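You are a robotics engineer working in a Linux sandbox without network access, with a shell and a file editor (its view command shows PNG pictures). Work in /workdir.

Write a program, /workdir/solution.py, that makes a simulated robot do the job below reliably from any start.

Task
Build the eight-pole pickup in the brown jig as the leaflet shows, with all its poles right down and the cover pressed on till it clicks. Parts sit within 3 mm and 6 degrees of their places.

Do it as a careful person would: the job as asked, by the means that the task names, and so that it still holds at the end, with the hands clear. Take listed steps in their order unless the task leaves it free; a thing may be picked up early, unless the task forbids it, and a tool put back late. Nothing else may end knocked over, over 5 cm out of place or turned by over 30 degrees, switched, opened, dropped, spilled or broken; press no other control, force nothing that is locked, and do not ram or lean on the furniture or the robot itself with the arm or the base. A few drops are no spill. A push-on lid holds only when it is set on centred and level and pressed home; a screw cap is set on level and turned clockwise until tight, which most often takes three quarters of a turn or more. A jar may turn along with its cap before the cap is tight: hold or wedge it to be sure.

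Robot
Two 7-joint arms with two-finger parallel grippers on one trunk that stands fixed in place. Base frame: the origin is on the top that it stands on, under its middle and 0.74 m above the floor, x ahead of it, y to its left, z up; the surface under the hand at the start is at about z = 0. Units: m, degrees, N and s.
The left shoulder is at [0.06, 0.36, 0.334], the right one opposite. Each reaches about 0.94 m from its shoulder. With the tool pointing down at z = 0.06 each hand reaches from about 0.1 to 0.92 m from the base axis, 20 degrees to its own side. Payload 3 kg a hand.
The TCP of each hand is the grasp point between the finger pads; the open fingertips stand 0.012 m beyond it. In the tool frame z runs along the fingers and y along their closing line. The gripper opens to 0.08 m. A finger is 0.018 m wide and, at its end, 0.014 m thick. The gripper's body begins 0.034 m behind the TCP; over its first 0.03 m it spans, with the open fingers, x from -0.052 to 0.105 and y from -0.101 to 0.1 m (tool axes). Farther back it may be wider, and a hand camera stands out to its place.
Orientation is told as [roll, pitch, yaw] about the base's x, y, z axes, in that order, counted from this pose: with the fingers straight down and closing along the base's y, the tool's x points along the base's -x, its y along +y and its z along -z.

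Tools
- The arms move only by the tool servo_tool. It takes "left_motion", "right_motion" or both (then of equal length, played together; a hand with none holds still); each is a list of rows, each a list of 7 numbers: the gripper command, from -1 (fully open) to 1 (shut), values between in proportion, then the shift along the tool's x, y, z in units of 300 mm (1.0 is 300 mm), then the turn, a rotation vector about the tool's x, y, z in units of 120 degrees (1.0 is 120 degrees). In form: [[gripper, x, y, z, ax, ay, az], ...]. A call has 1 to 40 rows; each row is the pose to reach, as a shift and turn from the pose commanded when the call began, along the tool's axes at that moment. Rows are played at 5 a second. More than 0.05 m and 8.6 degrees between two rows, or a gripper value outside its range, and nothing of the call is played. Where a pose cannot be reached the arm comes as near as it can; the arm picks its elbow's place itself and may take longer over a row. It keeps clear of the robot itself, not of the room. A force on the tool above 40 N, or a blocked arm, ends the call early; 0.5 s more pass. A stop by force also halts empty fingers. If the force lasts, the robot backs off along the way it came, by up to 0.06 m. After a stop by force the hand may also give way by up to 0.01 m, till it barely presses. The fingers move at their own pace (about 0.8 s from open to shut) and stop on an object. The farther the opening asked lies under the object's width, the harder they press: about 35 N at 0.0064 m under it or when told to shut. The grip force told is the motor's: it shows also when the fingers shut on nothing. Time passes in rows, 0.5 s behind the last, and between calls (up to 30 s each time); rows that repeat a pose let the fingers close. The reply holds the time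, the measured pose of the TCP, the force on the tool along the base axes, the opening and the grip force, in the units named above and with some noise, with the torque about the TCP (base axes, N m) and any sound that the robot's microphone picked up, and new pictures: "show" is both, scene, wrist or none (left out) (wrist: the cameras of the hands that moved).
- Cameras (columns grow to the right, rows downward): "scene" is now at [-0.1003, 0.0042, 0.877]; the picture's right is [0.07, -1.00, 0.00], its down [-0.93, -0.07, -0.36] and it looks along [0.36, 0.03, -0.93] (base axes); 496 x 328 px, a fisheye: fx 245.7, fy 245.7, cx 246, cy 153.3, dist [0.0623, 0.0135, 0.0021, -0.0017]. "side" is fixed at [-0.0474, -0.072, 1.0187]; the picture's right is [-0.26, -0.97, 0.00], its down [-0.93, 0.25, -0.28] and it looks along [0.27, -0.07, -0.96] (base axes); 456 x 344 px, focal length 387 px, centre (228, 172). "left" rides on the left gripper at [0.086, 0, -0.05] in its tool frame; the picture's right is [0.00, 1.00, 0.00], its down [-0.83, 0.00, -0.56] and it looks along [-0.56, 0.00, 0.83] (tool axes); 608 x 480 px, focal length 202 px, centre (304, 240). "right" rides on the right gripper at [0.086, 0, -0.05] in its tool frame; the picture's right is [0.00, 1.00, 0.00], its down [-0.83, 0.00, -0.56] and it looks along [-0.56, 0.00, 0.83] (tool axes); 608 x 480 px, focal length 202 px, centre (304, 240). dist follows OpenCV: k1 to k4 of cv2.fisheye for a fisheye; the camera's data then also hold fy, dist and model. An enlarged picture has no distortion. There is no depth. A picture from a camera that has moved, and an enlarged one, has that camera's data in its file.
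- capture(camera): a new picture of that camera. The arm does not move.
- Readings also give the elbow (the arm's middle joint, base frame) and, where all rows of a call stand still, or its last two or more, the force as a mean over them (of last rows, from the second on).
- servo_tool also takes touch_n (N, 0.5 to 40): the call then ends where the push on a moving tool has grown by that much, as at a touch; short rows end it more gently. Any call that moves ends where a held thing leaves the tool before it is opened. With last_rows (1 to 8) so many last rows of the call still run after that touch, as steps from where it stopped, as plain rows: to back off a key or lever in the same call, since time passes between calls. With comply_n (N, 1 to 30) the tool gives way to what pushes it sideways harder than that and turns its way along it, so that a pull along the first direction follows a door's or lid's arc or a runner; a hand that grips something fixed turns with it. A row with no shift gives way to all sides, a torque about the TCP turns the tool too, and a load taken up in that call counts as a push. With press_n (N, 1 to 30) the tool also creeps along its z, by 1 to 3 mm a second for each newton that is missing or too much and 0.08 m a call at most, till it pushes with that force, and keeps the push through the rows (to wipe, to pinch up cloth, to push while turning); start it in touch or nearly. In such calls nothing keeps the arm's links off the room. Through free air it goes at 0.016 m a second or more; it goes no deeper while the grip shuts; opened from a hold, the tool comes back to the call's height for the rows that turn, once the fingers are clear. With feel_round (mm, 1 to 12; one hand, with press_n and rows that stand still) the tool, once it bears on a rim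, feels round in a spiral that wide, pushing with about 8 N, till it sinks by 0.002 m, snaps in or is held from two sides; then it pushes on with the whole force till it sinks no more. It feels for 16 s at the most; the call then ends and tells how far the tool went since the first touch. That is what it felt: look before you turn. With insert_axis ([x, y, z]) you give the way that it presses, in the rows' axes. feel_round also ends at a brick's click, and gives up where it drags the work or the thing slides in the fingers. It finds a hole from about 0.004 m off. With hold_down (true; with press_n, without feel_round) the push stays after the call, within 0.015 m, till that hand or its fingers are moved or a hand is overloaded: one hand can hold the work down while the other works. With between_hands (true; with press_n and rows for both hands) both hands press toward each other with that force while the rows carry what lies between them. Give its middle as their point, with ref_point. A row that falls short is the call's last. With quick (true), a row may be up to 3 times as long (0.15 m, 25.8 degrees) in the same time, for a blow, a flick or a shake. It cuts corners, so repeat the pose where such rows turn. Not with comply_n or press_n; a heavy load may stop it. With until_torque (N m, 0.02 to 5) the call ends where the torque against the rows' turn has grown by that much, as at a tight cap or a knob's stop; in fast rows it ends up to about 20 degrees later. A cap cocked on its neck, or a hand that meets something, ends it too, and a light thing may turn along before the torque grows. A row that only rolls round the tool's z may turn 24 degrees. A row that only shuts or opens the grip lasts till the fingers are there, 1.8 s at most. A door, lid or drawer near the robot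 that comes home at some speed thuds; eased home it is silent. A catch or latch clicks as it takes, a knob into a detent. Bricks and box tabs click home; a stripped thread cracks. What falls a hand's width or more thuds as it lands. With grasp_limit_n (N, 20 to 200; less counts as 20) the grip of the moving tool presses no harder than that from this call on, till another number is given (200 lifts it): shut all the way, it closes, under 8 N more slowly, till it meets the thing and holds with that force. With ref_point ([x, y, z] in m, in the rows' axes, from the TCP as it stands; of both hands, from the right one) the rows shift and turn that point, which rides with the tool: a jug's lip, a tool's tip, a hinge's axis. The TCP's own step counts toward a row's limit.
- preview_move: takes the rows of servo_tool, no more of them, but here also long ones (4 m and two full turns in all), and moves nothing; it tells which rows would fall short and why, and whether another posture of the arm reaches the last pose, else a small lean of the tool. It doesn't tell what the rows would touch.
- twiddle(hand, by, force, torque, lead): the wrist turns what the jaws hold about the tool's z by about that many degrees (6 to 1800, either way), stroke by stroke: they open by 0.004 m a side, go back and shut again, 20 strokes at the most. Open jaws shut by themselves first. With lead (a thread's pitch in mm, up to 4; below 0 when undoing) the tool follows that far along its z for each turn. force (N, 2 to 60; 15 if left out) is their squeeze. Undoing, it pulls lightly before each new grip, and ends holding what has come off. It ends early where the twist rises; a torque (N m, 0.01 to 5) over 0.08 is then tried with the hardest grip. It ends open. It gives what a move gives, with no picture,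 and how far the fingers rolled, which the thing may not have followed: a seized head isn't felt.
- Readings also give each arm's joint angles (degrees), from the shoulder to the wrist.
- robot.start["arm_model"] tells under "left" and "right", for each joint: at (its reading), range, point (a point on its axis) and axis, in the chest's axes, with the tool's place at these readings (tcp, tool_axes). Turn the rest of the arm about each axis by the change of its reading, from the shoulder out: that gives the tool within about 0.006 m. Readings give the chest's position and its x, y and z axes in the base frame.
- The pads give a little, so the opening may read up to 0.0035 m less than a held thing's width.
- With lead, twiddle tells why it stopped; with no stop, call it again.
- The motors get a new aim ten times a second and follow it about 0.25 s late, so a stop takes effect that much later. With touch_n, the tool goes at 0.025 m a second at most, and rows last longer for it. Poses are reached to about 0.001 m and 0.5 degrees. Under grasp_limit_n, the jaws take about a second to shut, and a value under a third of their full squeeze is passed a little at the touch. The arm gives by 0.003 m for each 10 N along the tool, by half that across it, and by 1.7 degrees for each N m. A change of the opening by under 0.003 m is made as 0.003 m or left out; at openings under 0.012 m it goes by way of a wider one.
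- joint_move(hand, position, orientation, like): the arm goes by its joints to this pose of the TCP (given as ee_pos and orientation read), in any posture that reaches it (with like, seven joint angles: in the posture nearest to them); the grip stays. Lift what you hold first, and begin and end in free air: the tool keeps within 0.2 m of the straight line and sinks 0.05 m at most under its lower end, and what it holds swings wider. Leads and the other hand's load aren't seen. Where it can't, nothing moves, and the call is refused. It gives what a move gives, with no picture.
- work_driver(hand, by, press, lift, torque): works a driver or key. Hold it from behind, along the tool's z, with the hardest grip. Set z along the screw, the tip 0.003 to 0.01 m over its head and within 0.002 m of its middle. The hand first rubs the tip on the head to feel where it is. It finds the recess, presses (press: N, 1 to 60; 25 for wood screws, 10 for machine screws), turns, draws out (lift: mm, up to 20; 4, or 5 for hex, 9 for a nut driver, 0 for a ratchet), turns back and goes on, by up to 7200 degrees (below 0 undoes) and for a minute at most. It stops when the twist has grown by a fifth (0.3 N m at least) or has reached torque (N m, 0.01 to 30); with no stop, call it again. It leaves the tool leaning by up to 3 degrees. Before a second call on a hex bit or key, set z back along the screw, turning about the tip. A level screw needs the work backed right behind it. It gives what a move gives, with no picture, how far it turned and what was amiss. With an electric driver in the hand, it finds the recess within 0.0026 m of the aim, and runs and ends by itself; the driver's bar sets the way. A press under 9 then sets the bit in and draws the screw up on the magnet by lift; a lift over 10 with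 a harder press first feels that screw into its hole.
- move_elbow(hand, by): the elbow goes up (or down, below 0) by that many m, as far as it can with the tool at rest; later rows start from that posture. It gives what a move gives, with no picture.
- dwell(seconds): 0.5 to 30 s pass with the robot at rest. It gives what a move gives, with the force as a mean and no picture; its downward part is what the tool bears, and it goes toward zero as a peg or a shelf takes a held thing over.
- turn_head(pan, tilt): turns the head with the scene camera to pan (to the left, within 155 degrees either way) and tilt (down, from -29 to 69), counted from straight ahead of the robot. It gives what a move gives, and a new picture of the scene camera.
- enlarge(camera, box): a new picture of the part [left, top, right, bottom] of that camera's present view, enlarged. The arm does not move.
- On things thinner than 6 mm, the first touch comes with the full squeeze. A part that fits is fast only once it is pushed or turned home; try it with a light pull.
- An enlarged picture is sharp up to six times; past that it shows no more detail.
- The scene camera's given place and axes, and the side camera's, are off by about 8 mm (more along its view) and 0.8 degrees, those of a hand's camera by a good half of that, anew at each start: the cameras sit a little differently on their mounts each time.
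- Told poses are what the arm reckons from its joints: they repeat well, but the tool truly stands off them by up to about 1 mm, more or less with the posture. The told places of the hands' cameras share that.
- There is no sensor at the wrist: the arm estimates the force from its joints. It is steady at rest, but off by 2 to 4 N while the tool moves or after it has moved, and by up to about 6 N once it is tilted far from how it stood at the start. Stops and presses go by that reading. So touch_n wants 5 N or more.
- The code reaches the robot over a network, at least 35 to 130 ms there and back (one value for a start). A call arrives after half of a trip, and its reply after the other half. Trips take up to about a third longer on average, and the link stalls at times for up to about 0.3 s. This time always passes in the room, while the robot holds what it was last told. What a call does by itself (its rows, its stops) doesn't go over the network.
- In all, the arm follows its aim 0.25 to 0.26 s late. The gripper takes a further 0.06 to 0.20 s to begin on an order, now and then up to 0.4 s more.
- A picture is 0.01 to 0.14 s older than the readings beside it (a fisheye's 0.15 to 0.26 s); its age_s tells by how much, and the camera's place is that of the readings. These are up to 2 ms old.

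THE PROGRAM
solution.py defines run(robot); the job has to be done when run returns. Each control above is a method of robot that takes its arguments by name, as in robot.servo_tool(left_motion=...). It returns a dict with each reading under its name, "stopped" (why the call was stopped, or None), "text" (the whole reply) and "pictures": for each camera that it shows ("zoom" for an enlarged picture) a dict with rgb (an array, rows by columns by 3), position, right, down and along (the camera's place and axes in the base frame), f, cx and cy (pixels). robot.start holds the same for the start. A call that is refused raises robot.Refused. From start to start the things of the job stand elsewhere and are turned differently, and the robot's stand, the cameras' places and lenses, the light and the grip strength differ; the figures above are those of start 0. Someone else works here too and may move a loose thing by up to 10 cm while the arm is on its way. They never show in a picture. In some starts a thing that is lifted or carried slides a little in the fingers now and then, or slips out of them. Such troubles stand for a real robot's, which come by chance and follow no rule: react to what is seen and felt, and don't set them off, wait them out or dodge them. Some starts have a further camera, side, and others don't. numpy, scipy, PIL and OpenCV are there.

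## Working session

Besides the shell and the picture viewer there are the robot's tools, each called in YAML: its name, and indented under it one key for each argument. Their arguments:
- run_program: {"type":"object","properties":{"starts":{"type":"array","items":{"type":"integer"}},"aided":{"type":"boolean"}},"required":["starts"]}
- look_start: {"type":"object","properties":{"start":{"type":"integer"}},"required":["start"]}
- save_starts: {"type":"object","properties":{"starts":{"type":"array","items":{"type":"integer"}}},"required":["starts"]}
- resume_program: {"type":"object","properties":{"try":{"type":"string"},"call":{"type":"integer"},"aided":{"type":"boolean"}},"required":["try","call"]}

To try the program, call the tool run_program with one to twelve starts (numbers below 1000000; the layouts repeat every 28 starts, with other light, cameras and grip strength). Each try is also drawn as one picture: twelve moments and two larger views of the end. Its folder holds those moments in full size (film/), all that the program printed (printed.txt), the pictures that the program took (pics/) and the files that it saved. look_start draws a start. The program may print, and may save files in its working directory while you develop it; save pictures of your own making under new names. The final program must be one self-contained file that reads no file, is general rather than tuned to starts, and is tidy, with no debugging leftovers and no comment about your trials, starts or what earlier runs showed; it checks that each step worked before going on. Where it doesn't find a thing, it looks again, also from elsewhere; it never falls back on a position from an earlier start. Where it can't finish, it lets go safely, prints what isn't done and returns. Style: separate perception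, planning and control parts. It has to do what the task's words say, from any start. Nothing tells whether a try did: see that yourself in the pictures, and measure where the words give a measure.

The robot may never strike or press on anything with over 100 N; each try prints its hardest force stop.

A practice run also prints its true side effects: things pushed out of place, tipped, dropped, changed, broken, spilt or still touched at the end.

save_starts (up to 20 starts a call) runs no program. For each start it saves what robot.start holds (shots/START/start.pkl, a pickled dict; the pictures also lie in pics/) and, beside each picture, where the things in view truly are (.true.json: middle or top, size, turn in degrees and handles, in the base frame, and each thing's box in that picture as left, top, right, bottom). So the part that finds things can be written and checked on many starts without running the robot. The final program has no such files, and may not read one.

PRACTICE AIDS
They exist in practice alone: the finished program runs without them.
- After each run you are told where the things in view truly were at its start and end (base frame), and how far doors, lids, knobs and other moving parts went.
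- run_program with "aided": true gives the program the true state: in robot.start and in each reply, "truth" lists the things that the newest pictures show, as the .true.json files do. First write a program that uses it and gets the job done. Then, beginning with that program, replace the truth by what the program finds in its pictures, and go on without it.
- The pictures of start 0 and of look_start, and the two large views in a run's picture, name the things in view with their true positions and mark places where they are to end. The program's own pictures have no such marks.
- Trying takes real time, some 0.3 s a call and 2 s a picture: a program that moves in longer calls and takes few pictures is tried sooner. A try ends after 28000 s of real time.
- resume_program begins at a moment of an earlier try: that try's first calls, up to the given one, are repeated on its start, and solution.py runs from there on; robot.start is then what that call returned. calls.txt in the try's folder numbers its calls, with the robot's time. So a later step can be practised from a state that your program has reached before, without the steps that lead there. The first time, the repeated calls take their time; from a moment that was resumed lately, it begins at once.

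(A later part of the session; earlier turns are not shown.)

```bash
cd /workdir; cat src/30_vision.py src/45_inspection.py
```

```text
# =============================================================================
# Perception: pictures and edge fitting
# =============================================================================

LINEAR_LIGHT = np.float32((np.arange(256) / 128) ** 2.2)  # in linear light, blur does not shift an edge


class View:
    """A picture with the pose of the camera that took it."""

    def __init__(self, picture, pose, screens=(), opening=80.0):
        self.rgb = np.ascontiguousarray(picture["rgb"])
        self.focal = float(picture["f"])
        self.centre = np.array([picture["cx"], picture["cy"]], float) - 0.5
        self.pose, self.screens, self.opening = pose, list(screens), opening

    @property
    def eye(self):
        return self.pose[:3, 3]

    def project(self, points):
        local = (points - self.eye) @ self.pose[:3, :3]
        return self.centre + self.focal * local[..., :2] / np.maximum(local[..., 2:], 1e-3)

    def holds(self, pixels, border=4.0):
        rows, columns = self.rgb.shape[:2]
        return ((pixels >= border) & (pixels <= (columns - 1 - border, rows - 1 - border))).all(axis=-1)

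    def sees(self, points, screens=()):
        """Which points lie in the picture and are hidden neither by the hand nor by the screens."""
        seen = self.holds(self.project(points))
        if not seen.any():
            return seen
        for solid, margin in [*((solid, 0.8) for solid in self.screens), *((solid, -0.15) for solid in screens)]:
            if seen.any() and solid.may_hide(points, self.eye):
                seen[seen] = ~solid.hides(points[seen], self.eye, margin)
        return seen

    def grain_at(self, point):
        """Millimetres to a pixel at this point."""
        return max((point - self.eye) @ self.pose[:3, 2], 1.0) / self.focal

    def window(self, pixels, margin):
        """The part of the picture round these pixels, and its corner."""
        size = np.array(self.rgb.shape[1::-1])
        low = np.clip(pixels.min(axis=0) - margin, 0, size - 8).astype(int)
        high = np.clip(pixels.max(axis=0) + margin, low + 8, size).astype(int)
        return self.rgb[low[1]:high[1], low[0]:high[0]], low


def edge_field(rgb, blur=0.0, faint=1.8):
    """Edge directions as doubled angles, of length near one on any clear edge."""
    smooth = cv2.GaussianBlur(rgb.astype(np.float32), (0, 0), 0.9)
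    dx, dy = (cv2.Sobel(smooth, -1, *order, scale=1 / 8) for order in ((1, 0), (0, 1)))
    doubled = np.dstack([(dx * dx - dy * dy).mean(axis=2), (2 * dx * dy).mean(axis=2)])
    strength = np.hypot(doubled[..., 0], doubled[..., 1])
    ridge = strength / (cv2.dilate(strength, np.ones((5, 5))) + 1e-6)
    field = doubled * (ridge / (strength + faint ** 2))[..., None]
    return cv2.GaussianBlur(field, (0, 0), blur) if blur else field


def sample(image, pixels, method=cv2.INTER_LINEAR):
    return cv2.remap(image, np.ascontiguousarray(pixels, np.float32), None, method, borderMode=cv2.BORDER_REPLICATE)


class Outline:
    """The edge points of a posed shape that one view shows, and how they move with the pose."""

    def __init__(self, view, shape, pose, screens=()):
        local, tangents = shape.edges_seen_from(transform(inverse(pose), view.eye))
        points = transform(pose, local)
        seen = view.sees(points, [*shape.solids_at(pose), *screens])
        self.view, self.index, self.points = view, np.flatnonzero(seen), points[seen]
        self.pixels = view.project(self.points)
        self.along = unit(view.project(self.points + 0.05 * tangents[seen] @ pose[:3, :3].T) - self.pixels)
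        self.across = self.along[:, ::-1] * (-1, 1)
        axes = pose[:3, :3].T
        speeds = np.concatenate([np.broadcast_to(axes, (len(self.points), 3, 3)),
                                 np.radians(np.cross(axes, (self.points - pose[:3, 3])[:, None]))], axis=1)
        self.flow = (view.project(self.points[:, None] + 0.01 * speeds) - self.pixels[:, None]).swapaxes(1, 2) / 0.01

    def scores(self, steps, blur):
        """Summed agreement with the picture's edges, for each small motion of the shape."""
        rgb, corner = self.view.window(self.pixels, (np.abs(self.flow) @ np.abs(steps).max(axis=0)).max() + 3 * blur + 6)
        field, (nx, ny) = edge_field(rgb, blur), np.float32(self.across.T)
        flow = np.float32(np.dstack([self.flow, self.pixels - corner]))
        scores = []
        for batch in np.array_split(np.float32(np.c_[steps, np.ones(len(steps))]), 1 + len(steps) // 2000):
            values = sample(field, np.dstack([flow[:, 0] @ batch.T, flow[:, 1] @ batch.T]))
            scores.append((nx * nx - ny * ny) @ values[..., 0] + (2 * nx * ny) @ values[..., 1])
        return np.concatenate(scores)

    def offsets(self, reach, faint=1.2):
        """How far across each point the likeliest edge lies, in pixels, and how clear it is (0 to 1)."""
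        steps = np.arange(-reach - 1.5, reach + 1.6, 0.5)
        rgb, corner = self.view.window(self.pixels, reach + 10)
        light = cv2.GaussianBlur(cv2.LUT(rgb, LINEAR_LIGHT), (0, 0), 0.8)
        line = self.pixels[:, None] - corner + steps[None, :, None] * self.across[:, None]
        profile = sum(sample(light, line + side * self.along[:, None], cv2.INTER_CUBIC) for side in (-1.5, 0.0, 1.5)) / 3
        slope = np.sqrt(((profile[:, 2:] - profile[:, :-2]) ** 2).mean(axis=2))
        level = ndimage.uniform_filter1d(profile.mean(axis=2), 7, axis=1, mode="nearest")[:, 2:-2]
        before, here, after = slope[:, :-2], slope[:, 1:-1], slope[:, 2:]
        contrast = 58 * here / (level.clip(0) + 0.02) ** 0.545
        clarity = np.where((here >= before) & (here > after), contrast ** 2 / (contrast ** 2 + 9 * faint ** 2), 0.0)
        places = steps[2:-2] + 0.25 * (before - after) / np.minimum(before - 2 * here + after, -1e-9)
        merit = np.where(clarity > 0, clarity * np.exp(-0.5 * (places.clip(-99, 99) / (0.6 * reach)) ** 2), 0.0)
        best = (np.arange(len(merit)), merit.argmax(axis=1))
        return np.where(clarity[best] > 0, places[best], 0.0), clarity[best]


@dataclass
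class Fit:
    pose: np.ndarray
    support: float = 0.0
    count: int = 0


def outlines_of(shape, pose, views, screens):
    outlines = [Outline(view, shape.as_in(view), pose, screens) for view in views]
    return [outline for outline in outlines if len(outline.pixels) >= 6]


def search(shape, pose, views, span, screens=(), keep=3):
    """The best few poses on a grid round this one; span is its half size in the shape's own axes."""
    outlines = outlines_of(shape, pose, views, screens)
    if not outlines:
        return []
    speed = np.sqrt(np.mean(np.vstack([(outline.flow ** 2).sum(axis=1) for outline in outlines]), axis=0))
    travel, blur = np.asarray(span, float) * speed, 1.0
    while np.prod(2 * np.floor(travel / (1.5 * blur) + 0.5) + 1) > 12000:
        blur += 0.5
    axes = [np.linspace(-half, half, 2 * count + 1) if count else np.zeros(1)
            for half, count in zip(span, np.floor(travel / (1.5 * blur) + 0.5).astype(int))]
    steps = np.stack(np.meshgrid(*axes, indexing="ij"), axis=-1)
    scores = sum(outline.scores(steps.reshape(-1, 6), blur) for outline in outlines).reshape(steps.shape[:-1])
    peaks = np.argwhere(scores == ndimage.maximum_filter(scores, 3, mode="nearest"))
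    peaks = sorted(map(tuple, peaks), key=lambda peak: -scores[peak])[:keep]
    return [pose @ motion(*steps[peak]) for peak in peaks]


def refine(shape, pose, views, anchor, leeway, screens=()):
    """Draws the shape onto the edges near it; leeway says how far it may stray from the anchor."""
    stiffness = np.diag(1 / np.maximum(leeway, 1e-3) ** 2)
    for reach, tolerance in ((4.0, 2.0), (3.0, 1.0), (2.0, 0.6), (2.0, 0.5)):
        outlines = outlines_of(shape, pose, views, screens)
        if not outlines:
            return Fit(pose)
        slopes = np.vstack([np.einsum("ni,nij->nj", outline.across, outline.flow) for outline in outlines])
        offsets, clarity = np.hstack([outline.offsets(reach) for outline in outlines])
        astray, step = motion_of(inverse(anchor) @ pose), np.zeros(6)
        for _ in range(4):
            weights = clarity / (1 + ((offsets - slopes @ step) / tolerance) ** 2)
            normal = (slopes.T * weights) @ slopes + stiffness
            step = np.linalg.solve(normal, slopes.T @ (weights * offsets) - stiffness @ astray)
        pose = pose @ motion(*step)
    support = np.mean(clarity * np.exp(-0.5 * ((offsets - slopes @ step) / 0.7) ** 2))
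    return Fit(pose, float(support), len(offsets))


def locate(shape, guess, views, span, leeway=None, screens=()):
    """The pose near the guess that explains the pictures best."""
    leeway = np.asarray(span if leeway is None else leeway, float)
    starts = [guess, *search(shape, guess, views, span, screens)]
    fits = [refine(shape, start, views, guess, leeway, screens) for start in starts]
    return max(fits, key=lambda fit: fit.support * np.sqrt(fit.count))


# ----------------------------------------------------------------------------- close looks

def bounds_of(thing, margin=6.0):
    (x, y), z = thing.shape.size[:2] / 2 + margin, thing.shape.size[2]
    return transform(thing.pose, Solid.box((-x, x), (-y, y), (-margin / 2, z + margin / 2)).corners)


def along_sight(pose, point, view, height):
    """The pose moved along the line of sight to one of its points, till that point has the given height.

    One picture tells a direction much better than a distance, and heights on the bench are known.
    """
    point = transform(pose, point)
    ray = point - view.eye
    return shifted(pose, ray * (height - point[2]) / ray[2])


def share_seen(thing, view, screens):
    return len(Outline(view, thing.shape, thing.pose, screens).points) / len(thing.shape.points)


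def sighting(thing, view, screens, shift=4.0, turn=3.0, focus=None):
    """The fit of a resting thing near its last place; it is most exact at the focus."""
    turn, depth = (0.0, 0.2) if thing.shape is POLE else (4 * turn, 0.3) if thing.shape is FALLEN_POLE else (turn, 1.0)
    span, leeway = on_table(thing.pose, shift, turn, 0), on_table(thing.pose, shift, turn, depth)
    if tilt_of(thing.pose) > 2.5 and thing.place[2] > 6:
        leeway[3:5] = leeway[3:5].clip(4.0)
    fit = locate(thing.shape, thing.pose, [view], span, leeway, screens)
    focus = thing.place if focus is None else focus
    fit.pose = along_sight(fit.pose, transform(inverse(thing.pose), focus), view, focus[2])
    return fit


class Grip:
    """A part in the fingers, with its pose in the tool frame."""

    def __init__(self, thing, tool):
        self.thing, self.pose, self.bias = thing, inverse(tool) @ thing.pose, 0.0

    def fit(self, guess, view, screens, span, swing):
        return locate(self.thing.shape, guess, [view], span, (1.5, 0.4, 1.5, 0.2, swing, 0.2), screens)

    def measure(self, tool, view, screens):
        """Finds the pose exactly while the part still rests on the bench, and how much too high it looks."""
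        fit, height = self.fit(self.thing.pose, view, screens, (2.5, 0.6, 2.5, 0, 0, 0), 0.3), self.thing.pose[2, 3]
        self.pose = inverse(tool) @ along_sight(fit.pose, (0, 0, 0), view, height)
        self.bias = np.clip(fit.pose[2, 3] - height, -0.7, 0.7)

    def follow_slide(self, tool, view, screens):
        """Takes account of how the part has turned or sunk in the fingers; False if it does not show."""
        before = tool @ self.pose
        fit = self.fit(before, view, screens, (6, 0, 6, 0, 9, 0), 4.0)
        slide = motion_of(inverse(before) @ along_sight(fit.pose, (0, 0, 0), view, before[2, 3]))
        if fit.support > 0.45 and (abs(slide[0]) > 0.45 or abs(slide[4]) > 1.5):
            rise = (fit.pose @ inverse(self.pose))[2, 3] - tool[2, 3]
            self.pose = inverse(tool) @ along_sight(fit.pose, (0, 0, 0), view, fit.pose[2, 3] - max(rise, self.bias))
        self.thing.pose = tool @ self.pose
        return fit.support > 0.22

    @property
    def load(self):
        return [self.thing.shape.hull.placed(self.pose)]


def seated_fit(thing, view, screens):
    """The fit of a part that has been let go at its seat, however it has come to rest."""
    if thing.shape is POLE:
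        return locate(POLE_HEAD, thing.pose, [view], (2.5, 2.5, 0, 0, 0, 0), (2.5, 2.5, 0, 0, 0, 0), screens)
    swings = np.degrees(3 / thing.shape.size[1::-1].clip(30))
    return locate(thing.shape, thing.pose, [view], (3, 2, 0, swings[0], 1.6 * swings[1], 2), (3, 3, 2, 5, 5, 3), screens)


def seated_pose(thing, view, screens):
    """Where a part lies at its seat, and whether it is right down there."""
    fit, (length, width, height) = seated_fit(thing, view, screens), thing.shape.size
    least_support, most_astray = (0.45, 1.3) if thing.shape is POLE else (0.3, 2.4)
    if fit.support <= least_support:
        return thing.pose, False
    pose = along_sight(fit.pose, (0, 0, height), view, thing.pose[2, 3] + height)
    astray = np.linalg.norm(transform(pose, (0, 0, height)) - transform(thing.pose, (0, 0, height)))
    uneven = np.abs(pose[2, :2] * (length, width)).max()
    askew = abs(yaw_of(inverse(thing.pose) @ pose))
    return flattened(pose, thing.pose[2, 3]), astray < most_astray and uneven < 2 and askew < 4
```

```bash
cd /workdir; cat src/10_geometry.py src/50_kinematics.py
```

```text
"""Builds the eight-pole pickup in its jig.

Lengths are in mm and angles in degrees; a pose is a 4 x 4 matrix. The file has
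five parts: geometry, perception, planning, control and the task itself.
"""
import contextlib
import functools
import itertools
from dataclasses import dataclass

import cv2
import numpy as np
from scipy import ndimage
from scipy.spatial import ConvexHull
from scipy.spatial.transform import Rotation

# =============================================================================
# Geometry
# =============================================================================

HANDS = ("left", "right")
UP = np.array([0.0, 0.0, 1.0])
POINTING_DOWN = np.diag([-1.0, 1.0, -1.0])
CORNERS = ((1, 1), (-1, 1), (-1, -1), (1, -1))


def frame(rotation, position):
    pose = np.eye(4)
    pose[:3, :3], pose[:3, 3] = rotation, position
    return pose


def motion(x=0.0, y=0.0, z=0.0, rx=0.0, ry=0.0, rz=0.0):
    """The pose that a shift and a rotation vector lead to."""
    return frame(cv2.Rodrigues(np.radians([rx, ry, rz], dtype=float))[0], (x, y, z))


def motion_of(pose):
    """The six numbers that motion() turns into this pose."""
    return np.r_[pose[:3, 3], Rotation.from_matrix(pose[:3, :3]).as_rotvec(degrees=True)]


def inverse(pose):
    return frame(pose[:3, :3].T, -pose[:3, :3].T @ pose[:3, 3])


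def transform(pose, points):
    return np.asarray(points, float) @ pose[:3, :3].T + pose[:3, 3]


def shifted(pose, shift):
    """The pose moved along the base axes."""
    return frame(pose[:3, :3], pose[:3, 3] + shift)


def yaw_of(pose):
    return np.degrees(np.arctan2(pose[1, 0], pose[0, 0]))


def tilt_of(pose):
    return np.degrees(np.arccos(np.clip(abs(pose[2, 2]), 0, 1)))


def flattened(pose, z=None):
    """The level pose with the same place and yaw."""
    return motion(pose[0, 3], pose[1, 3], pose[2, 3] if z is None else z, rz=yaw_of(pose))


def raised(pose, height):
    return shifted(pose, height * UP)


def tool_pose(x, y, z, yaw=0.0, pitch=0.0, roll=0.0):
    """A tool that points down; a pitch above zero leans the hand away from its camera's side."""
    return motion(x, y, z, rz=yaw) @ motion(ry=pitch) @ motion(rx=roll) @ frame(POINTING_DOWN, (0, 0, 0))


def station_of(tool):
    """The six numbers that tool_pose() turns into this pose."""
    x, y, z = (tool[:3, :3] @ POINTING_DOWN).T
    return np.r_[tool[:3, 3], np.degrees(np.arctan2((x[1], -x[2], y[2]), (x[0], np.hypot(*x[:2]), z[2])))]


def wrapped(angle):
    return (angle + 180) % 360 - 180


def gap_between(a, b):
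    """Distance and angle from one pose to another."""
    step = motion_of(inverse(a) @ b)
    return np.linalg.norm(step[:3]), np.linalg.norm(step[3:])


def blend(a, b, share):
    return a @ motion(*(share * motion_of(inverse(a) @ b)))


def unit(vectors):
    vectors = np.asarray(vectors, float)
    return vectors / np.maximum(np.linalg.norm(vectors, axis=-1, keepdims=True), 1e-9)


def rectangle(half_x, half_y, x=0.0, y=0.0, radius=0.0, pieces=5):
    """Corner points of a rectangle, anticlockwise, with rounded corners if asked."""
    turns = np.linspace(0, np.pi / 2, pieces + 1) if radius else np.zeros(1)
    return np.vstack([np.c_[x + sx * (half_x - radius) + radius * np.cos(turns + k * np.pi / 2),
                            y + sy * (half_y - radius) + radius * np.sin(turns + k * np.pi / 2)]
                      for k, (sx, sy) in enumerate(CORNERS)])


def ring(radius, x=0.0, y=0.0, pieces=16):
    turns = np.arange(pieces) * 2 * np.pi / pieces
    return np.c_[x + radius * np.cos(turns), y + radius * np.sin(turns)]


def distance_to_segment(points, start, end):
    share = ((points - start) @ (end - start) / np.sum((end - start) ** 2)).clip(0, 1)
    return np.linalg.norm(points - start - share[..., None] * (end - start), axis=-1)


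class Solid:
    """A convex body, kept as its corners and the planes that bound it."""

    def __init__(self, corners, normals=None):
        self.corners = np.asarray(corners, float)
        if normals is None:
            normals = np.unique(ConvexHull(self.corners).equations[:, :3].round(5), axis=0)
        self.normals, self.offsets = normals, (self.corners @ normals.T).max(axis=0)
        self.low, self.high = self.corners.min(axis=0), self.corners.max(axis=0)

    @classmethod
    def prism(cls, outline, foot, top):
        return cls([(*corner, z) for corner in outline for z in (foot, top)])

    @classmethod
    def box(cls, xs, ys, zs):
        return cls(list(itertools.product(xs, ys, zs)), np.vstack([np.eye(3), -np.eye(3)]))

    def placed(self, pose):
        return Solid(transform(pose, self.corners), self.normals @ pose[:3, :3].T)

    def swept(self, shift):
        """The room that the body takes up on a straight move."""
        sides = np.cross(self.normals, shift)
        sides = unit(sides[np.linalg.norm(sides, axis=1) > 1e-3])
        return Solid(np.vstack([self.corners, self.corners + shift]), np.vstack([self.normals, sides, -sides]))

    def distance(self, points):
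        """A lower bound of the distance to each point; below zero inside."""
        return (points @ self.normals.T - self.offsets).max(axis=-1)

    def separation(self, other):
        """A lower bound of the distance to another body; below zero if they may overlap."""
        return max(((other.corners @ self.normals.T).min(axis=0) - self.offsets).max(),
                   ((self.corners @ other.normals.T).min(axis=0) - other.offsets).max())

    def may_hide(self, points, eye):
        """False if one of its planes has the eye and all the points well outside."""
        return (np.minimum((points @ self.normals.T).min(axis=0), self.normals @ eye) - self.offsets).max() < 1

    def hides(self, points, eye, margin):
        """Whether the body, grown by the margin, lies between each point and the eye."""
        height = points @ self.normals.T - self.offsets - margin
        slope = (eye - points) @ self.normals.T
        slope[np.abs(slope) < 1e-9] = 1e-9
        crossing = -height / slope
        enter = np.where(slope < 0, crossing, 0.0).max(axis=1).clip(0.0)
        leave = np.where(slope > 0, crossing, 1.0).min(axis=1).clip(None, 1.0)
        return enter < leave


class Shape:
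    """What a thing looks like: its edges, its upright rods and the solids that hide them."""

    def __init__(self, name, size, spacing=2.0):
        self.name, self.size, self.spacing = name, np.array(size, float), spacing
        self.hull = Solid.prism(rectangle(size[0] / 2, size[1] / 2), 0, size[2])
        self.points, self.tangents = np.zeros((0, 3)), np.zeros((0, 3))
        self.solids, self.rods = [], []

    def as_in(self, view):
        """The shape as it was when this view was taken."""
        return self

    def add_line(self, start, end):
        start, end = np.array(start, float), np.array(end, float)
        count = max(1, round(np.linalg.norm(end - start) / self.spacing))
        shares = (np.arange(count)[:, None] + 0.5) / count
        self.points = np.vstack([self.points, start + shares * (end - start)])
        self.tangents = np.vstack([self.tangents, np.tile(unit(end - start), (count, 1))])

    def add_loop(self, outline, z):
        for start, end in zip(outline, np.roll(outline, -1, axis=0)):
            self.add_line((*start, z), (*end, z))

    def add_circle(self, radius, x, y, z, count=16):
        spokes = ring(1.0, pieces=count)
        self.points = np.vstack([self.points, np.c_[(x, y) + radius * spokes, np.full(count, z)]])
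        self.tangents = np.vstack([self.tangents, np.c_[-spokes[:, 1], spokes[:, 0], np.zeros(count)]])

    def add_block(self, outline, foot, top, edges=("top",)):
        self.solids.append(Solid.prism(outline, foot, top))
        if "top" in edges:
            self.add_loop(outline, top)
        if "foot" in edges:
            self.add_loop(outline, foot)
        if "sides" in edges:
            for corner in outline:
                self.add_line((*corner, foot), (*corner, top))

    def add_rod(self, radius, x, y, foot, top):
        self.rods.append((radius, x, y, foot, top))
        self.solids.append(Solid.prism(ring(radius, x, y, 12), foot, top))

    def edges_seen_from(self, eye):
        """Edge points and tangents, with the flanks that the rods show to this eye."""
        points, tangents = [self.points], [self.tangents]
        for radius, x, y, foot, top in self.rods:
            heights = np.linspace(foot, top, round((top - foot) / self.spacing) + 2)[1:-1]
            toward = eye[:2] - (x, y)
            bearing = np.arctan2(toward[1], toward[0])
            spread = np.arccos(min(1.0, radius / max(np.linalg.norm(toward), 1e-6)))
            for turn in (bearing - spread, bearing + spread):
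                flank = (x + radius * np.cos(turn), y + radius * np.sin(turn))
                points.append(np.c_[np.tile(flank, (len(heights), 1)), heights])
                tangents.append(np.tile(UP, (len(heights), 1)))
        return np.vstack(points), np.vstack(tangents)

    def resting(self, rx=0.0, ry=0.0):
        """The pose in which it touches the bench when tilted so, with its middle over the origin."""
        pose = motion(ry=ry) @ motion(rx=rx) @ motion(z=-self.size[2] / 2)
        return raised(pose, -self.hull.placed(pose).low[2])

    def solids_at(self, pose):
        return [solid.placed(pose) for solid in self.solids]


# =============================================================================
# Planning: the arms' reach
# =============================================================================

def spin(axis, angles):
    """Rotation matrices about one axis, for an array of angles in radians."""
    cross = np.cross(np.eye(3), axis)
    angles = np.asarray(angles)[..., None, None]
    return np.eye(3) + np.sin(angles) * cross + (1 - np.cos(angles)) * cross @ cross


def turned(rotations, vectors):
    return (rotations @ np.asarray(vectors)[..., None])[..., 0]


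def angle_about(axis, start, end):
    return np.arctan2(np.cross(start, end) @ axis, (start * end).sum(axis=-1) - (start @ axis) * (end @ axis))


def two_turns(outer, inner, start, end, branch):
    """Angles about two square axes, the inner one first, that take start to end; NaN if none do."""
    along_outer, along_inner = end @ outer, start @ inner
    rest = (start * start).sum(axis=-1) - along_outer ** 2 - along_inner ** 2
    across = branch * np.sqrt(np.where(rest >= 0, rest, np.nan))
    middle = along_outer[..., None] * outer + along_inner[..., None] * inner + across[..., None] * np.cross(outer, inner)
    return angle_about(outer, middle, end), angle_about(inner, start, middle)


class Linkage:
    """Kinematics of one arm, from the model that the robot tells."""

    def __init__(self, start, hand):
        model = start["arm_model"][hand]
        chest = frame(np.array(start["chest axes"]).T, 1000 * np.array(start["chest position"]))
        self.rest, self.limits = np.array(model["at"]), np.array(model["range"])
        self.points = transform(chest, 1000 * np.array(model["point"]))
        self.axes = unit(np.array(model["axis"]) @ chest[:3, :3].T)
        tool = Rotation.from_matrix(np.array(model["tool_axes"]).T).as_matrix()
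        self.tool = chest @ frame(tool, 1000 * np.array(model["tcp"]))
        self.shoulder = self.points[1]

    def postures(self, tool):
        """All postures that put the tool there, with the last joint in steps of four degrees."""
        shoulder, elbow, wrist, flange = self.points[[1, 3, 5, 6]]
        last = np.radians(np.arange(*self.limits[6], 4.0) - self.rest[6])
        last, wrist_branch, shoulder_branch = (grid.ravel() for grid in np.meshgrid(last, (-1, 1), (-1, 1)))
        move = tool @ inverse(self.tool)
        rotation = move[:3, :3] @ spin(self.axes[6], -last)
        reach = transform(move, flange) + turned(rotation, wrist - flange) - shoulder
        upper, fore = shoulder - elbow, wrist - elbow
        cosine = (upper @ upper + fore @ fore - (reach ** 2).sum(axis=1)) / (
            2 * np.linalg.norm(upper) * np.linalg.norm(fore))
        opened = angle_about(self.axes[3], fore, upper)
        bend = opened - np.sign(opened) * np.arccos(np.where(np.abs(cosine) <= 1, cosine, np.nan))
        back = elbow + turned(spin(self.axes[3], -bend), upper) - wrist
        roll, pitch = two_turns(self.axes[4], self.axes[5], turned(rotation.transpose(0, 2, 1), -reach), back,
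                                wrist_branch)
        ball = rotation @ spin(self.axes[5], -pitch) @ spin(self.axes[4], -roll) @ spin(self.axes[3], -bend)
        pan, lift = two_turns(self.axes[0], self.axes[1], np.tile(self.axes[2], (len(last), 1)), ball @ self.axes[2],
                              shoulder_branch)
        twisted = spin(self.axes[1], -lift) @ spin(self.axes[0], -pan) @ ball @ self.axes[1]
        twist = angle_about(self.axes[2], self.axes[1], twisted)
        joints = self.rest + np.degrees(np.stack([pan, lift, twist, bend, roll, pitch, last], axis=1))
        middle = self.limits.mean(axis=1)
        joints = (joints - middle + 180) % 360 - 180 + middle
        return joints[self.slack(joints) > 0]

    def slack(self, joints):
        """Degrees left to the nearest joint limit."""
        return np.minimum(joints - self.limits[:, 0], self.limits[:, 1] - joints).min(axis=-1)

    def skeleton(self, joints):
        """The joints' places and the tool's pose, for an array of postures."""
        joints = np.atleast_2d(joints)
        rotation, shift = np.tile(np.eye(3), (len(joints), 1, 1)), np.zeros((len(joints), 3))
        places = []
        for point, axis, angles in zip(self.points, self.axes, np.radians(joints - self.rest).T):
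            places.append(rotation @ point + shift)
            rotation = rotation @ spin(axis, angles)
            shift = places[-1] - rotation @ point
        moves = np.tile(np.eye(4), (len(joints), 1, 1))
        moves[:, :3, :3], moves[:, :3, 3] = rotation, shift
        return np.stack(places, axis=1), moves @ self.tool
```

```bash
cd /workdir; cat src/40_survey.py
```

```text
# ----------------------------------------------------------------------------- finding things on the bench

WORK_AREA = ((50, -700), (510, 50))
GUITAR_HEIGHT, GUITAR_FITTINGS = 45.0, 72.0
HIGHEST_HEAP = 64.0
HEADINGS = 12


@dataclass(eq=False)
class Thing:
    shape: Shape
    pose: np.ndarray
    support: float = 1.0
    mate: "Thing" = None

    @property
    def place(self):
        return transform(self.pose, (0, 0, self.shape.size[2] / 2))

    @property
    def has_fallen(self):
        """Whether it rests otherwise than on its foot on the bench."""
        return tilt_of(self.pose) > 2.5 or self.pose[2, 3] > 2

    @property
    def lies(self):
        """Whether it is a pole that lies or leans."""
        return self.shape is POLE and tilt_of(self.pose) > 25

    @property
    def hull(self):
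        return self.shape.hull.placed(self.pose)

    @property
    def solids(self):
        return self.shape.solids_at(self.pose)


@dataclass(eq=False)
class Seat:
    """The place of a part, counted from the thing that it goes on or into."""
    shape: Shape
    mate: Thing
    offset: np.ndarray

    @property
    def pose(self):
        return self.mate.pose @ self.offset

    def holds(self, thing):
        """Whether the part is in this seat, right down or not."""
        offset = transform(inverse(self.pose), thing.place) - (0, 0, self.shape.size[2] / 2)
        skew = 0 if self.shape is POLE else abs(wrapped(2 * yaw_of(inverse(self.pose) @ thing.pose))) / 2
        return thing.shape is self.shape and np.all(np.abs(offset) < (4, 4, 12)) and max(skew, tilt_of(thing.pose)) < 9


def joined(tiles):
    """Rows of adjoining pictures as one, with their exposures evened out."""
    def matched(tile, edge, neighbour):
        return tile * np.median((neighbour + 1) / (edge + 1), axis=0)

    rows = []
    for row in tiles:
        strip = row[0].astype(np.float32)
        for tile in row[1:]:
            strip = np.hstack([strip, matched(tile, tile[:, :2].mean(axis=1), strip[:, -2:].mean(axis=1))])
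        rows.append(matched(strip, strip[:2].mean(axis=0), rows[-1][-2:].mean(axis=0)) if rows else strip)
    return np.vstack(rows).clip(0, 255).astype(np.uint8)


class TopView:
    """A stretch of the bench as the given views show it from above, at any height."""

    def __init__(self, views, low, high, step=1.0):
        self.views, self.low, self.step = views, np.array(low, float), step
        self.cells = tuple(np.ceil((np.array(high) - low) / step).astype(int))
        self._fields = {}

    def points(self, z, stride=1):
        xs, ys = (self.low[k] + self.step * np.arange(0, self.cells[k], stride) for k in (0, 1))
        return np.stack(np.broadcast_arrays(xs[:, None], ys[None, :], float(z)), axis=-1)

    def picture(self, view, z, fineness=1):
        """The view's colours on this plane."""
        step = self.step / fineness
        corner = self.low - (self.step - step) / 2
        plane = np.array([[0, step, corner[0]], [step, 0, corner[1]], [0, 0, z]]) - np.outer(view.eye, (0, 0, 1))
        lens = np.array([[view.focal, 0, view.centre[0]], [0, view.focal, view.centre[1]], [0, 0, 1]])
        return cv2.warpPerspective(view.rgb, lens @ view.pose[:3, :3].T @ plane,
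                                   (self.cells[1] * fineness, self.cells[0] * fineness),
                                   flags=cv2.INTER_LINEAR | cv2.WARP_INVERSE_MAP, borderMode=cv2.BORDER_REPLICATE)

    def shown(self, view, z):
        points = self.points(z, 4)
        seen = view.sees(points.reshape(-1, 3)).reshape(points.shape[:2])
        return np.kron(ndimage.minimum_filter(seen, 2), np.ones((4, 4), bool))[:self.cells[0], :self.cells[1]]

    def field(self, z):
        """Edge directions on this plane, as complex doubled angles, averaged over the views."""
        if z not in self._fields:
            total, count = np.zeros((*self.cells, 2), np.float32), np.zeros(self.cells, np.float32)
            for view in self.views:
                shown = self.shown(view, z)
                field = cv2.resize(edge_field(self.picture(view, z, 2)), self.cells[::-1], interpolation=cv2.INTER_AREA)
                total += field * shown[..., None]
                count += shown
            self._fields[z] = (total[..., 0] - 1j * total[..., 1]) / -np.maximum(count, min(2, len(self.views)))
        return self._fields[z]

    def relief(self, solids):
        """The height of the tallest of these solids over each cell."""
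        heights = np.zeros(self.cells, np.float32)
        for solid in sorted(solids, key=lambda solid: solid.high[2]):
            cells = ((solid.corners[:, 1::-1] - self.low[::-1]) / self.step).round().astype(np.int32)
            cv2.fillConvexPoly(heights, cv2.convexHull(cells), float(solid.high[2]))
        return heights

    def edge_volume(self, levels, relief, border):
        """How well an edge of each heading fits at these levels, where they are over the relief."""
        volume = np.zeros((HEADINGS, len(levels), *np.add(self.cells, 2 * border)), np.int16)
        headings = np.exp(-2j * np.pi * np.arange(HEADINGS) / HEADINGS)[:, None, None]
        for k, z in enumerate(self.step * levels):
            field = ndimage.gaussian_filter(self.field(z), 0.8) * (z > relief + 2)
            volume[:, k, border:-border, border:-border] = 150 * (field * headings).real
        return volume

    def likely_poses(self, shape, rests, rise, count, solids):
        """Where the shape's edges match best: resting in one of these ways, at any yaw and up to so high."""
        stencils = [stencil for rest in rests for stencil in stencils_of(shape, rest, self.step, 60 if rise else 160)]
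        cells, relief = np.vstack([stencil[1] for stencil in stencils]), self.relief(solids)
        bottom, top = cells[:, 2].min(), min(cells[:, 2].max() + int(rise / self.step), int(HIGHEST_HEAP / self.step))
        border = np.abs(cells[:, :2]).max()
        volume = self.edge_volume(np.arange(bottom, top + 1), relief, border)
        best, choice = np.zeros(self.cells), np.zeros((2, *self.cells), int)
        for index, (pose, cells, headings) in enumerate(stencils):
            lifts = np.arange(min(top - cells[:, 2].max(), int(rise / self.step)) + 1)
            score = np.zeros((len(lifts), *self.cells), np.int16)
            for (x, y, z), heading in zip(cells + (border, border, -bottom), headings) if len(lifts) else ():
                score += volume[heading, z:z + len(lifts), x:x + self.cells[0], y:y + self.cells[1]]
            score *= relief < Thing(shape, pose).place[2] + self.step * lifts[:, None, None]
            better = score.max(axis=0, initial=0) / len(cells) > best
            if better.any():
                best[better] = score[:, better].max(axis=0) / len(cells)
                choice[0, better], choice[1, better] = index, score[:, better].argmax(axis=0)
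        return [shifted(stencils[choice[0][peak]][0], self.step * np.r_[peak, choice[1][peak]] + (*self.low, 0))
                for peak in peaks_of(best, int(min(1.2 * shape.size[1], 26) / self.step), count)]


def peaks_of(scores, size, count):
    peaks = np.argwhere((scores == ndimage.maximum_filter(scores, size)) & (scores > 0))
    return sorted(map(tuple, peaks), key=lambda peak: -scores[peak])[:count]


def stencils_of(shape, rest, step, most):
    """For each yaw: the shape's pose, the cells of the edges that it shows from above, and their headings."""
    eye = np.array([1.0, 1.0, 5000.0])
    local, tangents = shape.edges_seen_from(transform(inverse(rest), eye))
    points, tangents = transform(rest, local), tangents @ rest[:3, :3].T
    seen = (np.abs(tangents[:, 2]) < 0.9) & (local[:, 2] > 0.3 * local[:, 2].max())
    for solid in shape.solids_at(rest):
        seen &= ~solid.hides(points, eye, -0.15)
    chosen = np.flatnonzero(seen)[np.linspace(0, seen.sum() - 1, min(seen.sum(), most)).astype(int)]
    points, headings = points[chosen], np.degrees(np.arctan2(tangents[chosen, 1], tangents[chosen, 0]))
    radius = np.hypot(*points[:, :2].T).max()
    for yaw in np.linspace(0, 180, int(np.pi * radius / 2 / step) if radius > 6 else 1, endpoint=False):
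        turn = motion(rz=yaw)
        yield (turn @ rest, (transform(turn, points) / step).round().astype(int),
               ((headings + yaw + 90) * HEADINGS / 180).round().astype(int) % HEADINGS)


def on_table(pose, shift, turn, height=0.5):
    """Span or leeway, in a resting thing's own axes, for a shift and a turn on the table."""
    upright = np.abs(pose[2, :3])
    return np.r_[shift + (height - shift) * upright, 0.02 + turn * upright]


def near(things, pose, shape):
    """Those things that may hide a shape at this pose."""
    return [thing for thing in things if thing.hull.distance(pose[:3, 3]) < 50 + shape.size[0] / 2]


def solids_of(things):
    return [solid for thing in things for solid in thing.solids]


def trusted(fit, shape):
    """The support of a fit, less where little of the shape shows."""
    return fit.support * min(1.0, fit.count / len(shape.points))


def upright_fit(shape, guess, views, shift, things):
    turn = 0.0 if shape is POLE else 3.0
    fit = locate(shape, guess, views, on_table(guess, shift, turn / 2, 0), on_table(guess, 2, turn),
                 [thing.hull for thing in near(things, guess, shape)])
    return Thing(shape, flattened(fit.pose, 0.0), trusted(fit, shape))


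def fallen_fit(shape, guess, views, shift, things):
    looks, swings = FALLEN_POLE if shape is POLE else shape, np.degrees(1.5 * shift / shape.size[1::-1]).clip(0, 15)
    span, fit = np.r_[np.full(3, shift), (14, 14, 0.02) if shape is POLE else (*swings, 3)], Fit(guess)
    for share in (1.0, 0.4):
        fit = locate(looks, fit.pose, views, share * span, 2 * span, solids_of(near(things, guess, shape)))
    level = tilt_of(fit.pose) < (12 if shape is POLE else 3) and fit.pose[2, 3] < 2
    return Thing(shape, flattened(fit.pose, 0.0) if level else fit.pose, trusted(fit, looks))


def bar_kernel(heading, along, across):
    """Averages over the cells whose distances along and across this heading lie within the given bounds."""
    points = np.moveaxis(np.mgrid[-20:21, -20:21], 0, -1) @ motion(rz=heading)[:2, :2]
    low, high = np.array([along, across]).T
    kernel = (np.minimum(np.abs(points) - low, high - np.abs(points)) + 0.5).clip(0, 1).prod(axis=-1)
    return np.float32(kernel / kernel.sum())


def lying_pole_scores(top, ground):
    """The best heading of a lying pole at each cell and its score: a pole is greyer than the bench and has a streak."""
    points = top.points(0)
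    points[..., 2] = ground + 6.5
    shown = [top.shown(view, 7) for view in top.views]
    shares = np.float32(shown / np.maximum(np.sum(shown, axis=0), 2))
    colours = [np.log(sample(cv2.GaussianBlur(np.float32(view.rgb), (0, 0), 0.9), view.project(points)) + 12)
               for view in top.views]
    greyness = sum(share * (colour[..., 2] - colour[..., 0]) for share, colour in zip(shares, colours))
    headings, scores = np.arange(0, 180, 10), []
    for heading in headings:
        flanks, streak = 3 * motion(rz=heading)[1::-1, 1], 0
        for share, colour in zip(shares, colours):
            blue = np.ascontiguousarray(colour[..., 2])
            beside = (cv2.warpAffine(blue, np.c_[np.eye(2), side * flanks], blue.shape[::-1],
                                     borderMode=cv2.BORDER_REPLICATE) for side in (-1, 1))
            ridge = (2 * (blue - np.maximum(*beside))).clip(0, 1)
            streak += share * cv2.dilate(ridge, np.uint8(bar_kernel(heading, (-1, 0.1), (-1, 2.1))[17:24, 17:24] > 0))
        inside = bar_kernel(heading, (-1, 11), (-1, 3.5))
        around = (bar_kernel(heading, (-1, 11), (6, 9)) + bar_kernel(heading, (13.5, 17), (-1, 3.5))) / 2
        line = bar_kernel(heading, (-1, 10.5), (-1, 1.5)) - bar_kernel(heading, (14.5, 19), (-1, 1.5))
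        grey = cv2.filter2D(greyness, -1, inside - around).clip(None, 0.25)
        scores.append(0.5 * cv2.filter2D(streak, -1, line) + 0.6 * grey)
    return headings[np.argmax(scores, axis=0)], np.max(scores, axis=0)


def pole_ends(top, solids, count):
    """The centres of those level discs over the solids that are most like the end of a pole."""
    spokes = np.add.outer(np.arange(-6, 7), 1j * np.arange(-6, 7))
    kernel = np.exp(-0.5 * (np.abs(spokes) - 4.1) ** 2 + 2j * np.angle(spokes))
    levels, relief = np.arange(14.0, HIGHEST_HEAP, 2), ndimage.maximum_filter(top.relief(solids), 3)
    scores = np.array([(z > relief + 3) * sum(cv2.filter2D(part(top.field(z)), -1, part(kernel)) for part in (np.real, np.imag))
                       for z in levels])
    return [np.r_[top.low + peak[1:], levels[peak[0]]] for peak in peaks_of(scores, 7, count)]


class Search:
    """Proposes parts from one round of pictures, apart from the things that the bench has already."""

    def __init__(self, bench, views, earlier):
        self.bench, self.views, self.earlier = bench, views, earlier
        self.obstacles = [*(leaflet.hull for leaflet in bench.leaflets), *bench.guitar, *ROBOT_COLUMNS]
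        self.top = functools.lru_cache(maxsize=3)(lambda reach, step: TopView(views, *bench.area(reach), step))

    def upright(self, shape, count, reach):
        """Things that stand on the bench."""
        top, things = self.top(reach, 1.0 if shape.size[1] < 15 else 2.0), self.bench.things
        guesses = top.likely_poses(shape, [np.eye(4)], 0, 6 + 4 * count,
                                   [*(thing.hull for thing in things), *self.obstacles])
        return [upright_fit(shape, guess, self.views, 1.5 * top.step, things) for guess in guesses]

    def unmoved(self, shape, count, reach):
        """Parts that stand where they stood before, though something may now lie on them."""
        return [upright_fit(shape, thing.pose, self.views, 1.0, self.bench.things) for thing in self.earlier
                if thing.shape is shape and not thing.has_fallen]

    def seated(self, shape, count, reach):
        """Parts that have dropped into the seats that are next to be filled."""
        looks, parts = POLE_END if shape is POLE else shape, []
        for seat in self.bench.open_seats(shape) if shape is self.bench.left_to_do()[0] else ():
            fit = locate(looks, seat.pose, self.views, (1, 1, 0, 0, 0, 0), (1, 1, 0.5, 0.3, 0.3, 1),
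                         solids_of(near(self.bench.things, seat.pose, shape)))
            parts.append(Thing(shape, fit.pose, trusted(fit, looks)))
        return parts

    def fallen(self, shape, count, reach):
        """Flat parts that lie or lean on other things."""
        top, things = self.top(reach, 2.0 if shape is MAGNET else 3.0), self.bench.things
        swings = np.degrees(2.5 * top.step / shape.size[1::-1])
        tilts = itertools.product(swings[0] * np.arange(-2, 3), swings[1] * np.arange(-4, 5))
        rests = [shape.resting(*tilt) for tilt in tilts if np.hypot(*tilt) < 42]
        guesses = top.likely_poses(shape, rests, 42, 9 + count, [*solids_of(things), *self.obstacles])
        return [fallen_fit(shape, guess, self.views, top.step, things) for guess in guesses]

    def leaning(self, shape, count, reach):
        """Poles that lean on a thing or stand on it, found by their upper ends."""
        things, poles = self.bench.things, []

        def end_fit(pose, shift):
            screens = solids_of(near(things, pose, POLE))
            return locate(POLE_END, pose, self.views, (shift, shift, shift, 0, 0, 0), (2, 2, 2, 0.02, 0.02, 0.02), screens)

        ends = pole_ends(self.top(reach, 1.0), [*solids_of(things), *self.obstacles], 100)
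        fits = [end_fit(motion(*end) @ motion(z=-24), 1.0) for end in ends]
        for fit in sorted(fits, key=lambda fit: -trusted(fit, POLE_END))[:8 + count]:
            solids = solids_of(near(things, fit.pose, POLE))
            for heading, lean in [(0, 0), *itertools.product(range(0, 360, 30), (26, 48))]:
                guess = fit.pose @ motion(z=24, rz=heading) @ motion(ry=lean) @ motion(z=-24)
                hull = POLE.hull.placed(guess)
                if not lean or hull.low[2] > -4 and abs(min((hull.separation(solid) for solid in solids), default=9)) < 3.5:
                    pole = fallen_fit(POLE, guess, self.views, 1.5, things)
                    pole.support = min(pole.support, trusted(end_fit(pole.pose, 0.0), POLE_END))
                    poles.append(pole)
        return poles

    def lying(self, shape, count, reach):
        """Poles that lie on the bench or on a thing."""
        top, things, poles = self.top(reach, 1.0), self.bench.things, []
        ground = ndimage.grey_opening(top.relief(solids_of(things)), 7)
        headings, scores = lying_pole_scores(top, ground)
        covered = sum(thing.shape is COIL for thing in self.bench.built) == 2
        shiny = [thing.hull for thing in things if thing.shape in BOXES or thing.shape is BASEPLATE and not covered
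                 or thing.shape is POLE and thing in self.bench.loose]
        scores *= ~ndimage.binary_dilation(top.relief([*shiny, *self.obstacles]) > 0, iterations=4)
        for peak in peaks_of(scores, 11, 4 + count):
            guess = motion(*(top.low + peak), ground[peak], rz=headings[peak]) @ LYING_POLE
            fit = locate(FALLEN_POLE, guess, self.views, (0, 5, 4, 20, 0, 0),
                         (1.5 if ground[peak] else 0.3, 5, 4, 20, 0.02, 0.02))
            poles.append(Thing(POLE, fit.pose if fit.support > 0.3 else guess, scores[peak]))
        return poles


FLAT_PARTS = (COVER, BASEPLATE, COIL, MAGNET)
ALL_PARTS = (*FLAT_PARTS, POLE)

# The way to search, what for, how far from the jig, and the least support; the surest come first.
SEARCHES = ((Search.upright, ALL_PARTS, 260, 0.44), (Search.unmoved, ALL_PARTS, 0, 0.3),
            (Search.seated, ALL_PARTS, 0, 0.5), (Search.upright, ALL_PARTS, 400, 0.44), (Search.fallen, FLAT_PARTS, 260, 0.44),
            (Search.lying, [POLE], 260, 0.42), (Search.leaning, [POLE], 260, 0.5), (Search.lying, [POLE], 450, 0.42),
            (Search.upright, ALL_PARTS, 260, 0.38), (Search.lying, [POLE], 260, 0.34),
            (Search.upright, ALL_PARTS, 260, 0.3), (Search.fallen, FLAT_PARTS, 260, 0.33),
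            (Search.leaning, [POLE], 260, 0.38), (Search.lying, [POLE], 260, 0.22))


def paleness(view):
    """From 0 where the picture has the colour of the bench to 1 where it has that of paper."""
    colours = np.log(cv2.GaussianBlur(view.rgb, (0, 0), 0.8).astype(np.float32) + 8)
    warmth = colours[..., 0] - colours[..., 2]
    bench = view.project(np.array(list(itertools.product(range(150, 400, 10), range(-420, -200, 10), [0.0]))))
    return ((np.median(sample(warmth, bench[None])) - warmth) / 0.25).clip(0, 1)


def find_leaflets(views):
    """The standing cards beyond the work: pale faces with straight edges."""
    margin = np.array([(-93, y, 9.0) for y in range(-200, 201, 20)])
    beside = np.array([(-96.5 + 0.364 * z, y, z) for y in (-222, 222) for z in range(10, 80, 10)])
    papers, fields = [paleness(view) for view in views], [edge_field(view.rgb, 1.5) for view in views]

    def merit(places, yaw):
        total = 0
        for view, paper, field in zip(views, papers, fields):
            def pixels_of(points):
                return view.project(places[:, None] + transform(motion(rz=yaw), points))

            pixels = pixels_of(LEAFLET.points[::2])
            du, dv = unit(pixels_of(LEAFLET.points[::2] + LEAFLET.tangents[::2]) - pixels).transpose(2, 0, 1)
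            values = sample(field, pixels) * view.holds(pixels)[..., None]
            total -= (values[..., 0] * (du * du - dv * dv) + values[..., 1] * 2 * du * dv).sum(axis=1)
            for points, sign in ((margin, 1), (beside, -1)):
                pixels = pixels_of(points)
                total += sign * ((sample(paper, pixels) - 0.5) * view.holds(pixels)).sum(axis=1)
        return total

    xs, ys, yaws = np.arange(440, 700, 6.0), np.arange(-1000, 300, 8.0), np.arange(-12, 13, 2.0)
    places = np.array(list(itertools.product(xs, ys, [0.0])))
    scores = np.array([merit(places, yaw) for yaw in yaws])
    best = scores.max(axis=0).reshape(len(xs), len(ys))
    peaks = np.flatnonzero(best == ndimage.maximum_filter(best, 5))
    fits = []
    for peak in sorted(peaks, key=lambda peak: -best.flat[peak])[:20]:
        guess = motion(*places[peak], rz=yaws[scores[:, peak].argmax()])
        fits.append(locate(LEAFLET, guess, views, (6, 30, 0, 0, 0, 1.5), (6, 20, 0.5, 0.02, 0.02, 2)))
    leaflets = []
    for fit in sorted(fits, key=lambda fit: -fit.support * merit(fit.pose[None, :3, 3], yaw_of(fit.pose))[0]):
        leaflet = Thing(LEAFLET, fit.pose, fit.support)
        if fit.support > 0.38 and all(leaflet.hull.separation(other.hull) > -5 for other in leaflets):
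            leaflets.append(leaflet)
    return leaflets


def find_guitar(views):
    """Solids round the teal guitar body and round the fittings that stand on it."""
    top = TopView(views, (40, -400), (560, 400), 2.0)
    votes, seen = np.zeros(top.cells), np.zeros(top.cells)
    for view in views:
        colours = np.log(top.picture(view, GUITAR_HEIGHT).astype(np.float32) + 8)
        redness, shown = colours[..., 0] - colours[..., 1], top.shown(view, GUITAR_HEIGHT)
        votes += shown & (redness < np.percentile(redness[shown], 70) - 0.45)
        seen += shown
    labels, count = ndimage.label(ndimage.binary_opening(votes >= np.maximum(0.5 * seen, 1), iterations=2))
    if not count:
        return []
    body = labels == 1 + np.argmax(np.bincount(labels.ravel())[1:])
    places = top.points(0)[ndimage.binary_dilation(body, iterations=5)][:, :2].astype(np.float32)
    regions = [(np.abs(places[:, 0] - x) <= 18, GUITAR_HEIGHT) for x in range(40, 580, 32)]
    regions.append((places[:, 1] > places[:, 1].min() + 140, GUITAR_FITTINGS))
    outlines = [(cv2.approxPolyDP(cv2.convexHull(places[region]), 1.5, True)[:, 0], height)
                for region, height in regions if region.sum() > 20]
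    return [Solid.prism(outline, 0, height) for outline, height in outlines if len(outline) > 2]


class Bench:
    """Where the things on the bench were last seen."""

    def __init__(self):
        self.jig, self.built, self.loose = None, [], []
        self.fixtures, self.leaflets, self.guitar = [], [], []
        self.doubted = []

    @property
    def things(self):
        return [self.jig, *self.built, *self.loose, *self.fixtures]

    def area(self, reach):
        """The corners of the bench to so far on either side of the jig."""
        y = self.jig.pose[1, 3]
        return (min(36, 230 - 0.75 * reach), y - reach), (435 + reach / 3, y + reach)

    def missing(self, shape):
        return dict(PARTS)[shape] - sum(thing.shape is shape for thing in self.built + self.loose)

    def left_to_do(self):
        built = [thing.shape for thing in self.built]
        return [shape for shape, count in PARTS for _ in range(count - built.count(shape))]

    def open_seats(self, shape):
        """The seats for this kind of part that are still empty."""
        def built(kind):
            return [thing for thing in self.built if thing.shape is kind]

        if shape is BASEPLATE:
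            seats = [Seat(shape, self.jig, motion(z=JIG_TOP))]
        elif shape is POLE:
            seats = [Seat(shape, coil, motion(x, 0, -5.8)) for coil in built(COIL) for x in HOLE_PLACES]
        else:
            offsets = {MAGNET: [(0, 0, 2.2)], COIL: [(0, y, 8.0) for y in ROW_PLACES], COVER: [(0, 0, 7.0)]}[shape]
            seats = [Seat(shape, built(BASEPLATE)[0], motion(*offset)) for offset in offsets]
        return [seat for seat in seats if all(gap_between(seat.pose, thing.pose)[0] > 6 for thing in built(shape))]

    def screens(self, thing):
        """The solids near a thing that may hide it."""
        hull = thing.hull
        return solids_of(other for other in self.things if other is not thing and other.hull.separation(hull) < 45)

    def looks_of(self, thing):
        """The shape by which a thing is found best as it now stands."""
        if thing.shape is not COIL or thing not in self.built:
            return FALLEN_POLE if thing.lies else thing.shape
        places = [transform(inverse(thing.pose), pole.place)[0] for pole in self.built if pole.mate is thing]
        return coil_face(tuple(x for x in HOLE_PLACES if any(abs(x - place) < 5 for place in places)))

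    def near_hand(self, tool, opening, thing):
        """The other things that the hand comes close to."""
        solids = [solid.placed(tool) for solid in hand_solids(opening)]
        return [other for other in (self.jig, *self.loose, *self.fixtures)
                if other is not thing and min(solid.separation(other.hull) for solid in solids) < 5]

    def move(self, thing, pose):
        """Gives a thing a new pose; what is built on it goes along."""
        change, thing.pose = pose @ inverse(thing.pose), pose
        for other in self.built:
            if other.mate is thing:
                self.move(other, change @ other.pose)

    def has_room_for(self, thing):
        """Whether a thing can be there, with what is known already."""
        def is_in_the_way(other):
            if other.shape is thing.shape or not thing.has_fallen:
                return True
            in_a_hole = thing.shape is POLE and tilt_of(thing.pose) < 10 and other.shape in (COIL, COVER, RACK)
            return not in_a_hole and any(solid.distance(core) < 1 for solid in other.solids)

        hull, core = thing.hull, transform(thing.pose, (0, 0, 15)) if thing.shape is COVER else thing.place
        return hull.low[2] > -3 and not any(other.hull.separation(hull) < -3.5 and is_in_the_way(other) for other in self.things)

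    def take_up(self, found, least, most, group):
        """Adds the best supported of these to the group; at doubted places they count for less."""
        def merit(thing):
            return thing.support * 0.8 ** sum(other.shape is thing.shape and np.linalg.norm(other.place - thing.place) < 8
                                              for other in self.doubted)

        wanted = len(group) + most
        for thing in sorted(found, key=merit, reverse=True):
            if merit(thing) >= least and len(group) < wanted and self.has_room_for(thing):
                group.append(thing)

    def find_jig(self, views):
        if self.jig and locate(JIG, self.jig.pose, views, (2, 2, 0, 0, 0, 0), None, self.screens(self.jig)).support > 0.25:
            return True
        guesses = TopView(views, *WORK_AREA, 2.0).likely_poses(JIG, [np.eye(4)], 0, 3, [])
        jig = max((upright_fit(JIG, guess, views, 3.0, []) for guess in guesses), key=lambda jig: jig.support, default=None)
        if jig is None or jig.support < 0.28:
            return False
        self.jig = self.jig or jig
        self.move(self.jig, min((jig.pose, jig.pose @ motion(rz=180)), key=lambda pose: gap_between(pose, self.jig.pose)[1]))
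        return True

    def read_survey(self, close_views, wide_views):
        """Finds everything anew; False if the jig does not show."""
        if not self.find_jig(close_views):
            return False
        earlier, self.loose, self.fixtures = self.loose, [], []
        self.align(close_views)
        self.leaflets, self.guitar = find_leaflets(wide_views), find_guitar(wide_views)
        search, found = Search(self, close_views, earlier), {}
        for shape in (RACK, *BOXES):
            self.take_up(search.upright(shape, 1, 450), 0.33, 1, self.fixtures)
        for way, shapes, reach, least in SEARCHES:
            for shape in filter(self.missing, shapes):
                if (way, shape, reach) not in found:
                    found[way, shape, reach] = way(search, shape, self.missing(shape), reach)
                self.take_up(found[way, shape, reach], least, self.missing(shape), self.loose)
        return True

    def align(self, views):
        """Shifts each view so that all agree on the jig."""
        for view in views:
            fit = locate(JIG, self.jig.pose, [view], (2, 2, 0, 0, 0, 0), (2, 2, 0.01, 0.01, 0.01, 0.01),
                         [thing.hull for thing in self.built])
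            if fit.support > 0.3:
                view.pose = shifted(view.pose, self.jig.pose[:3, 3] - fit.pose[:3, 3])
```

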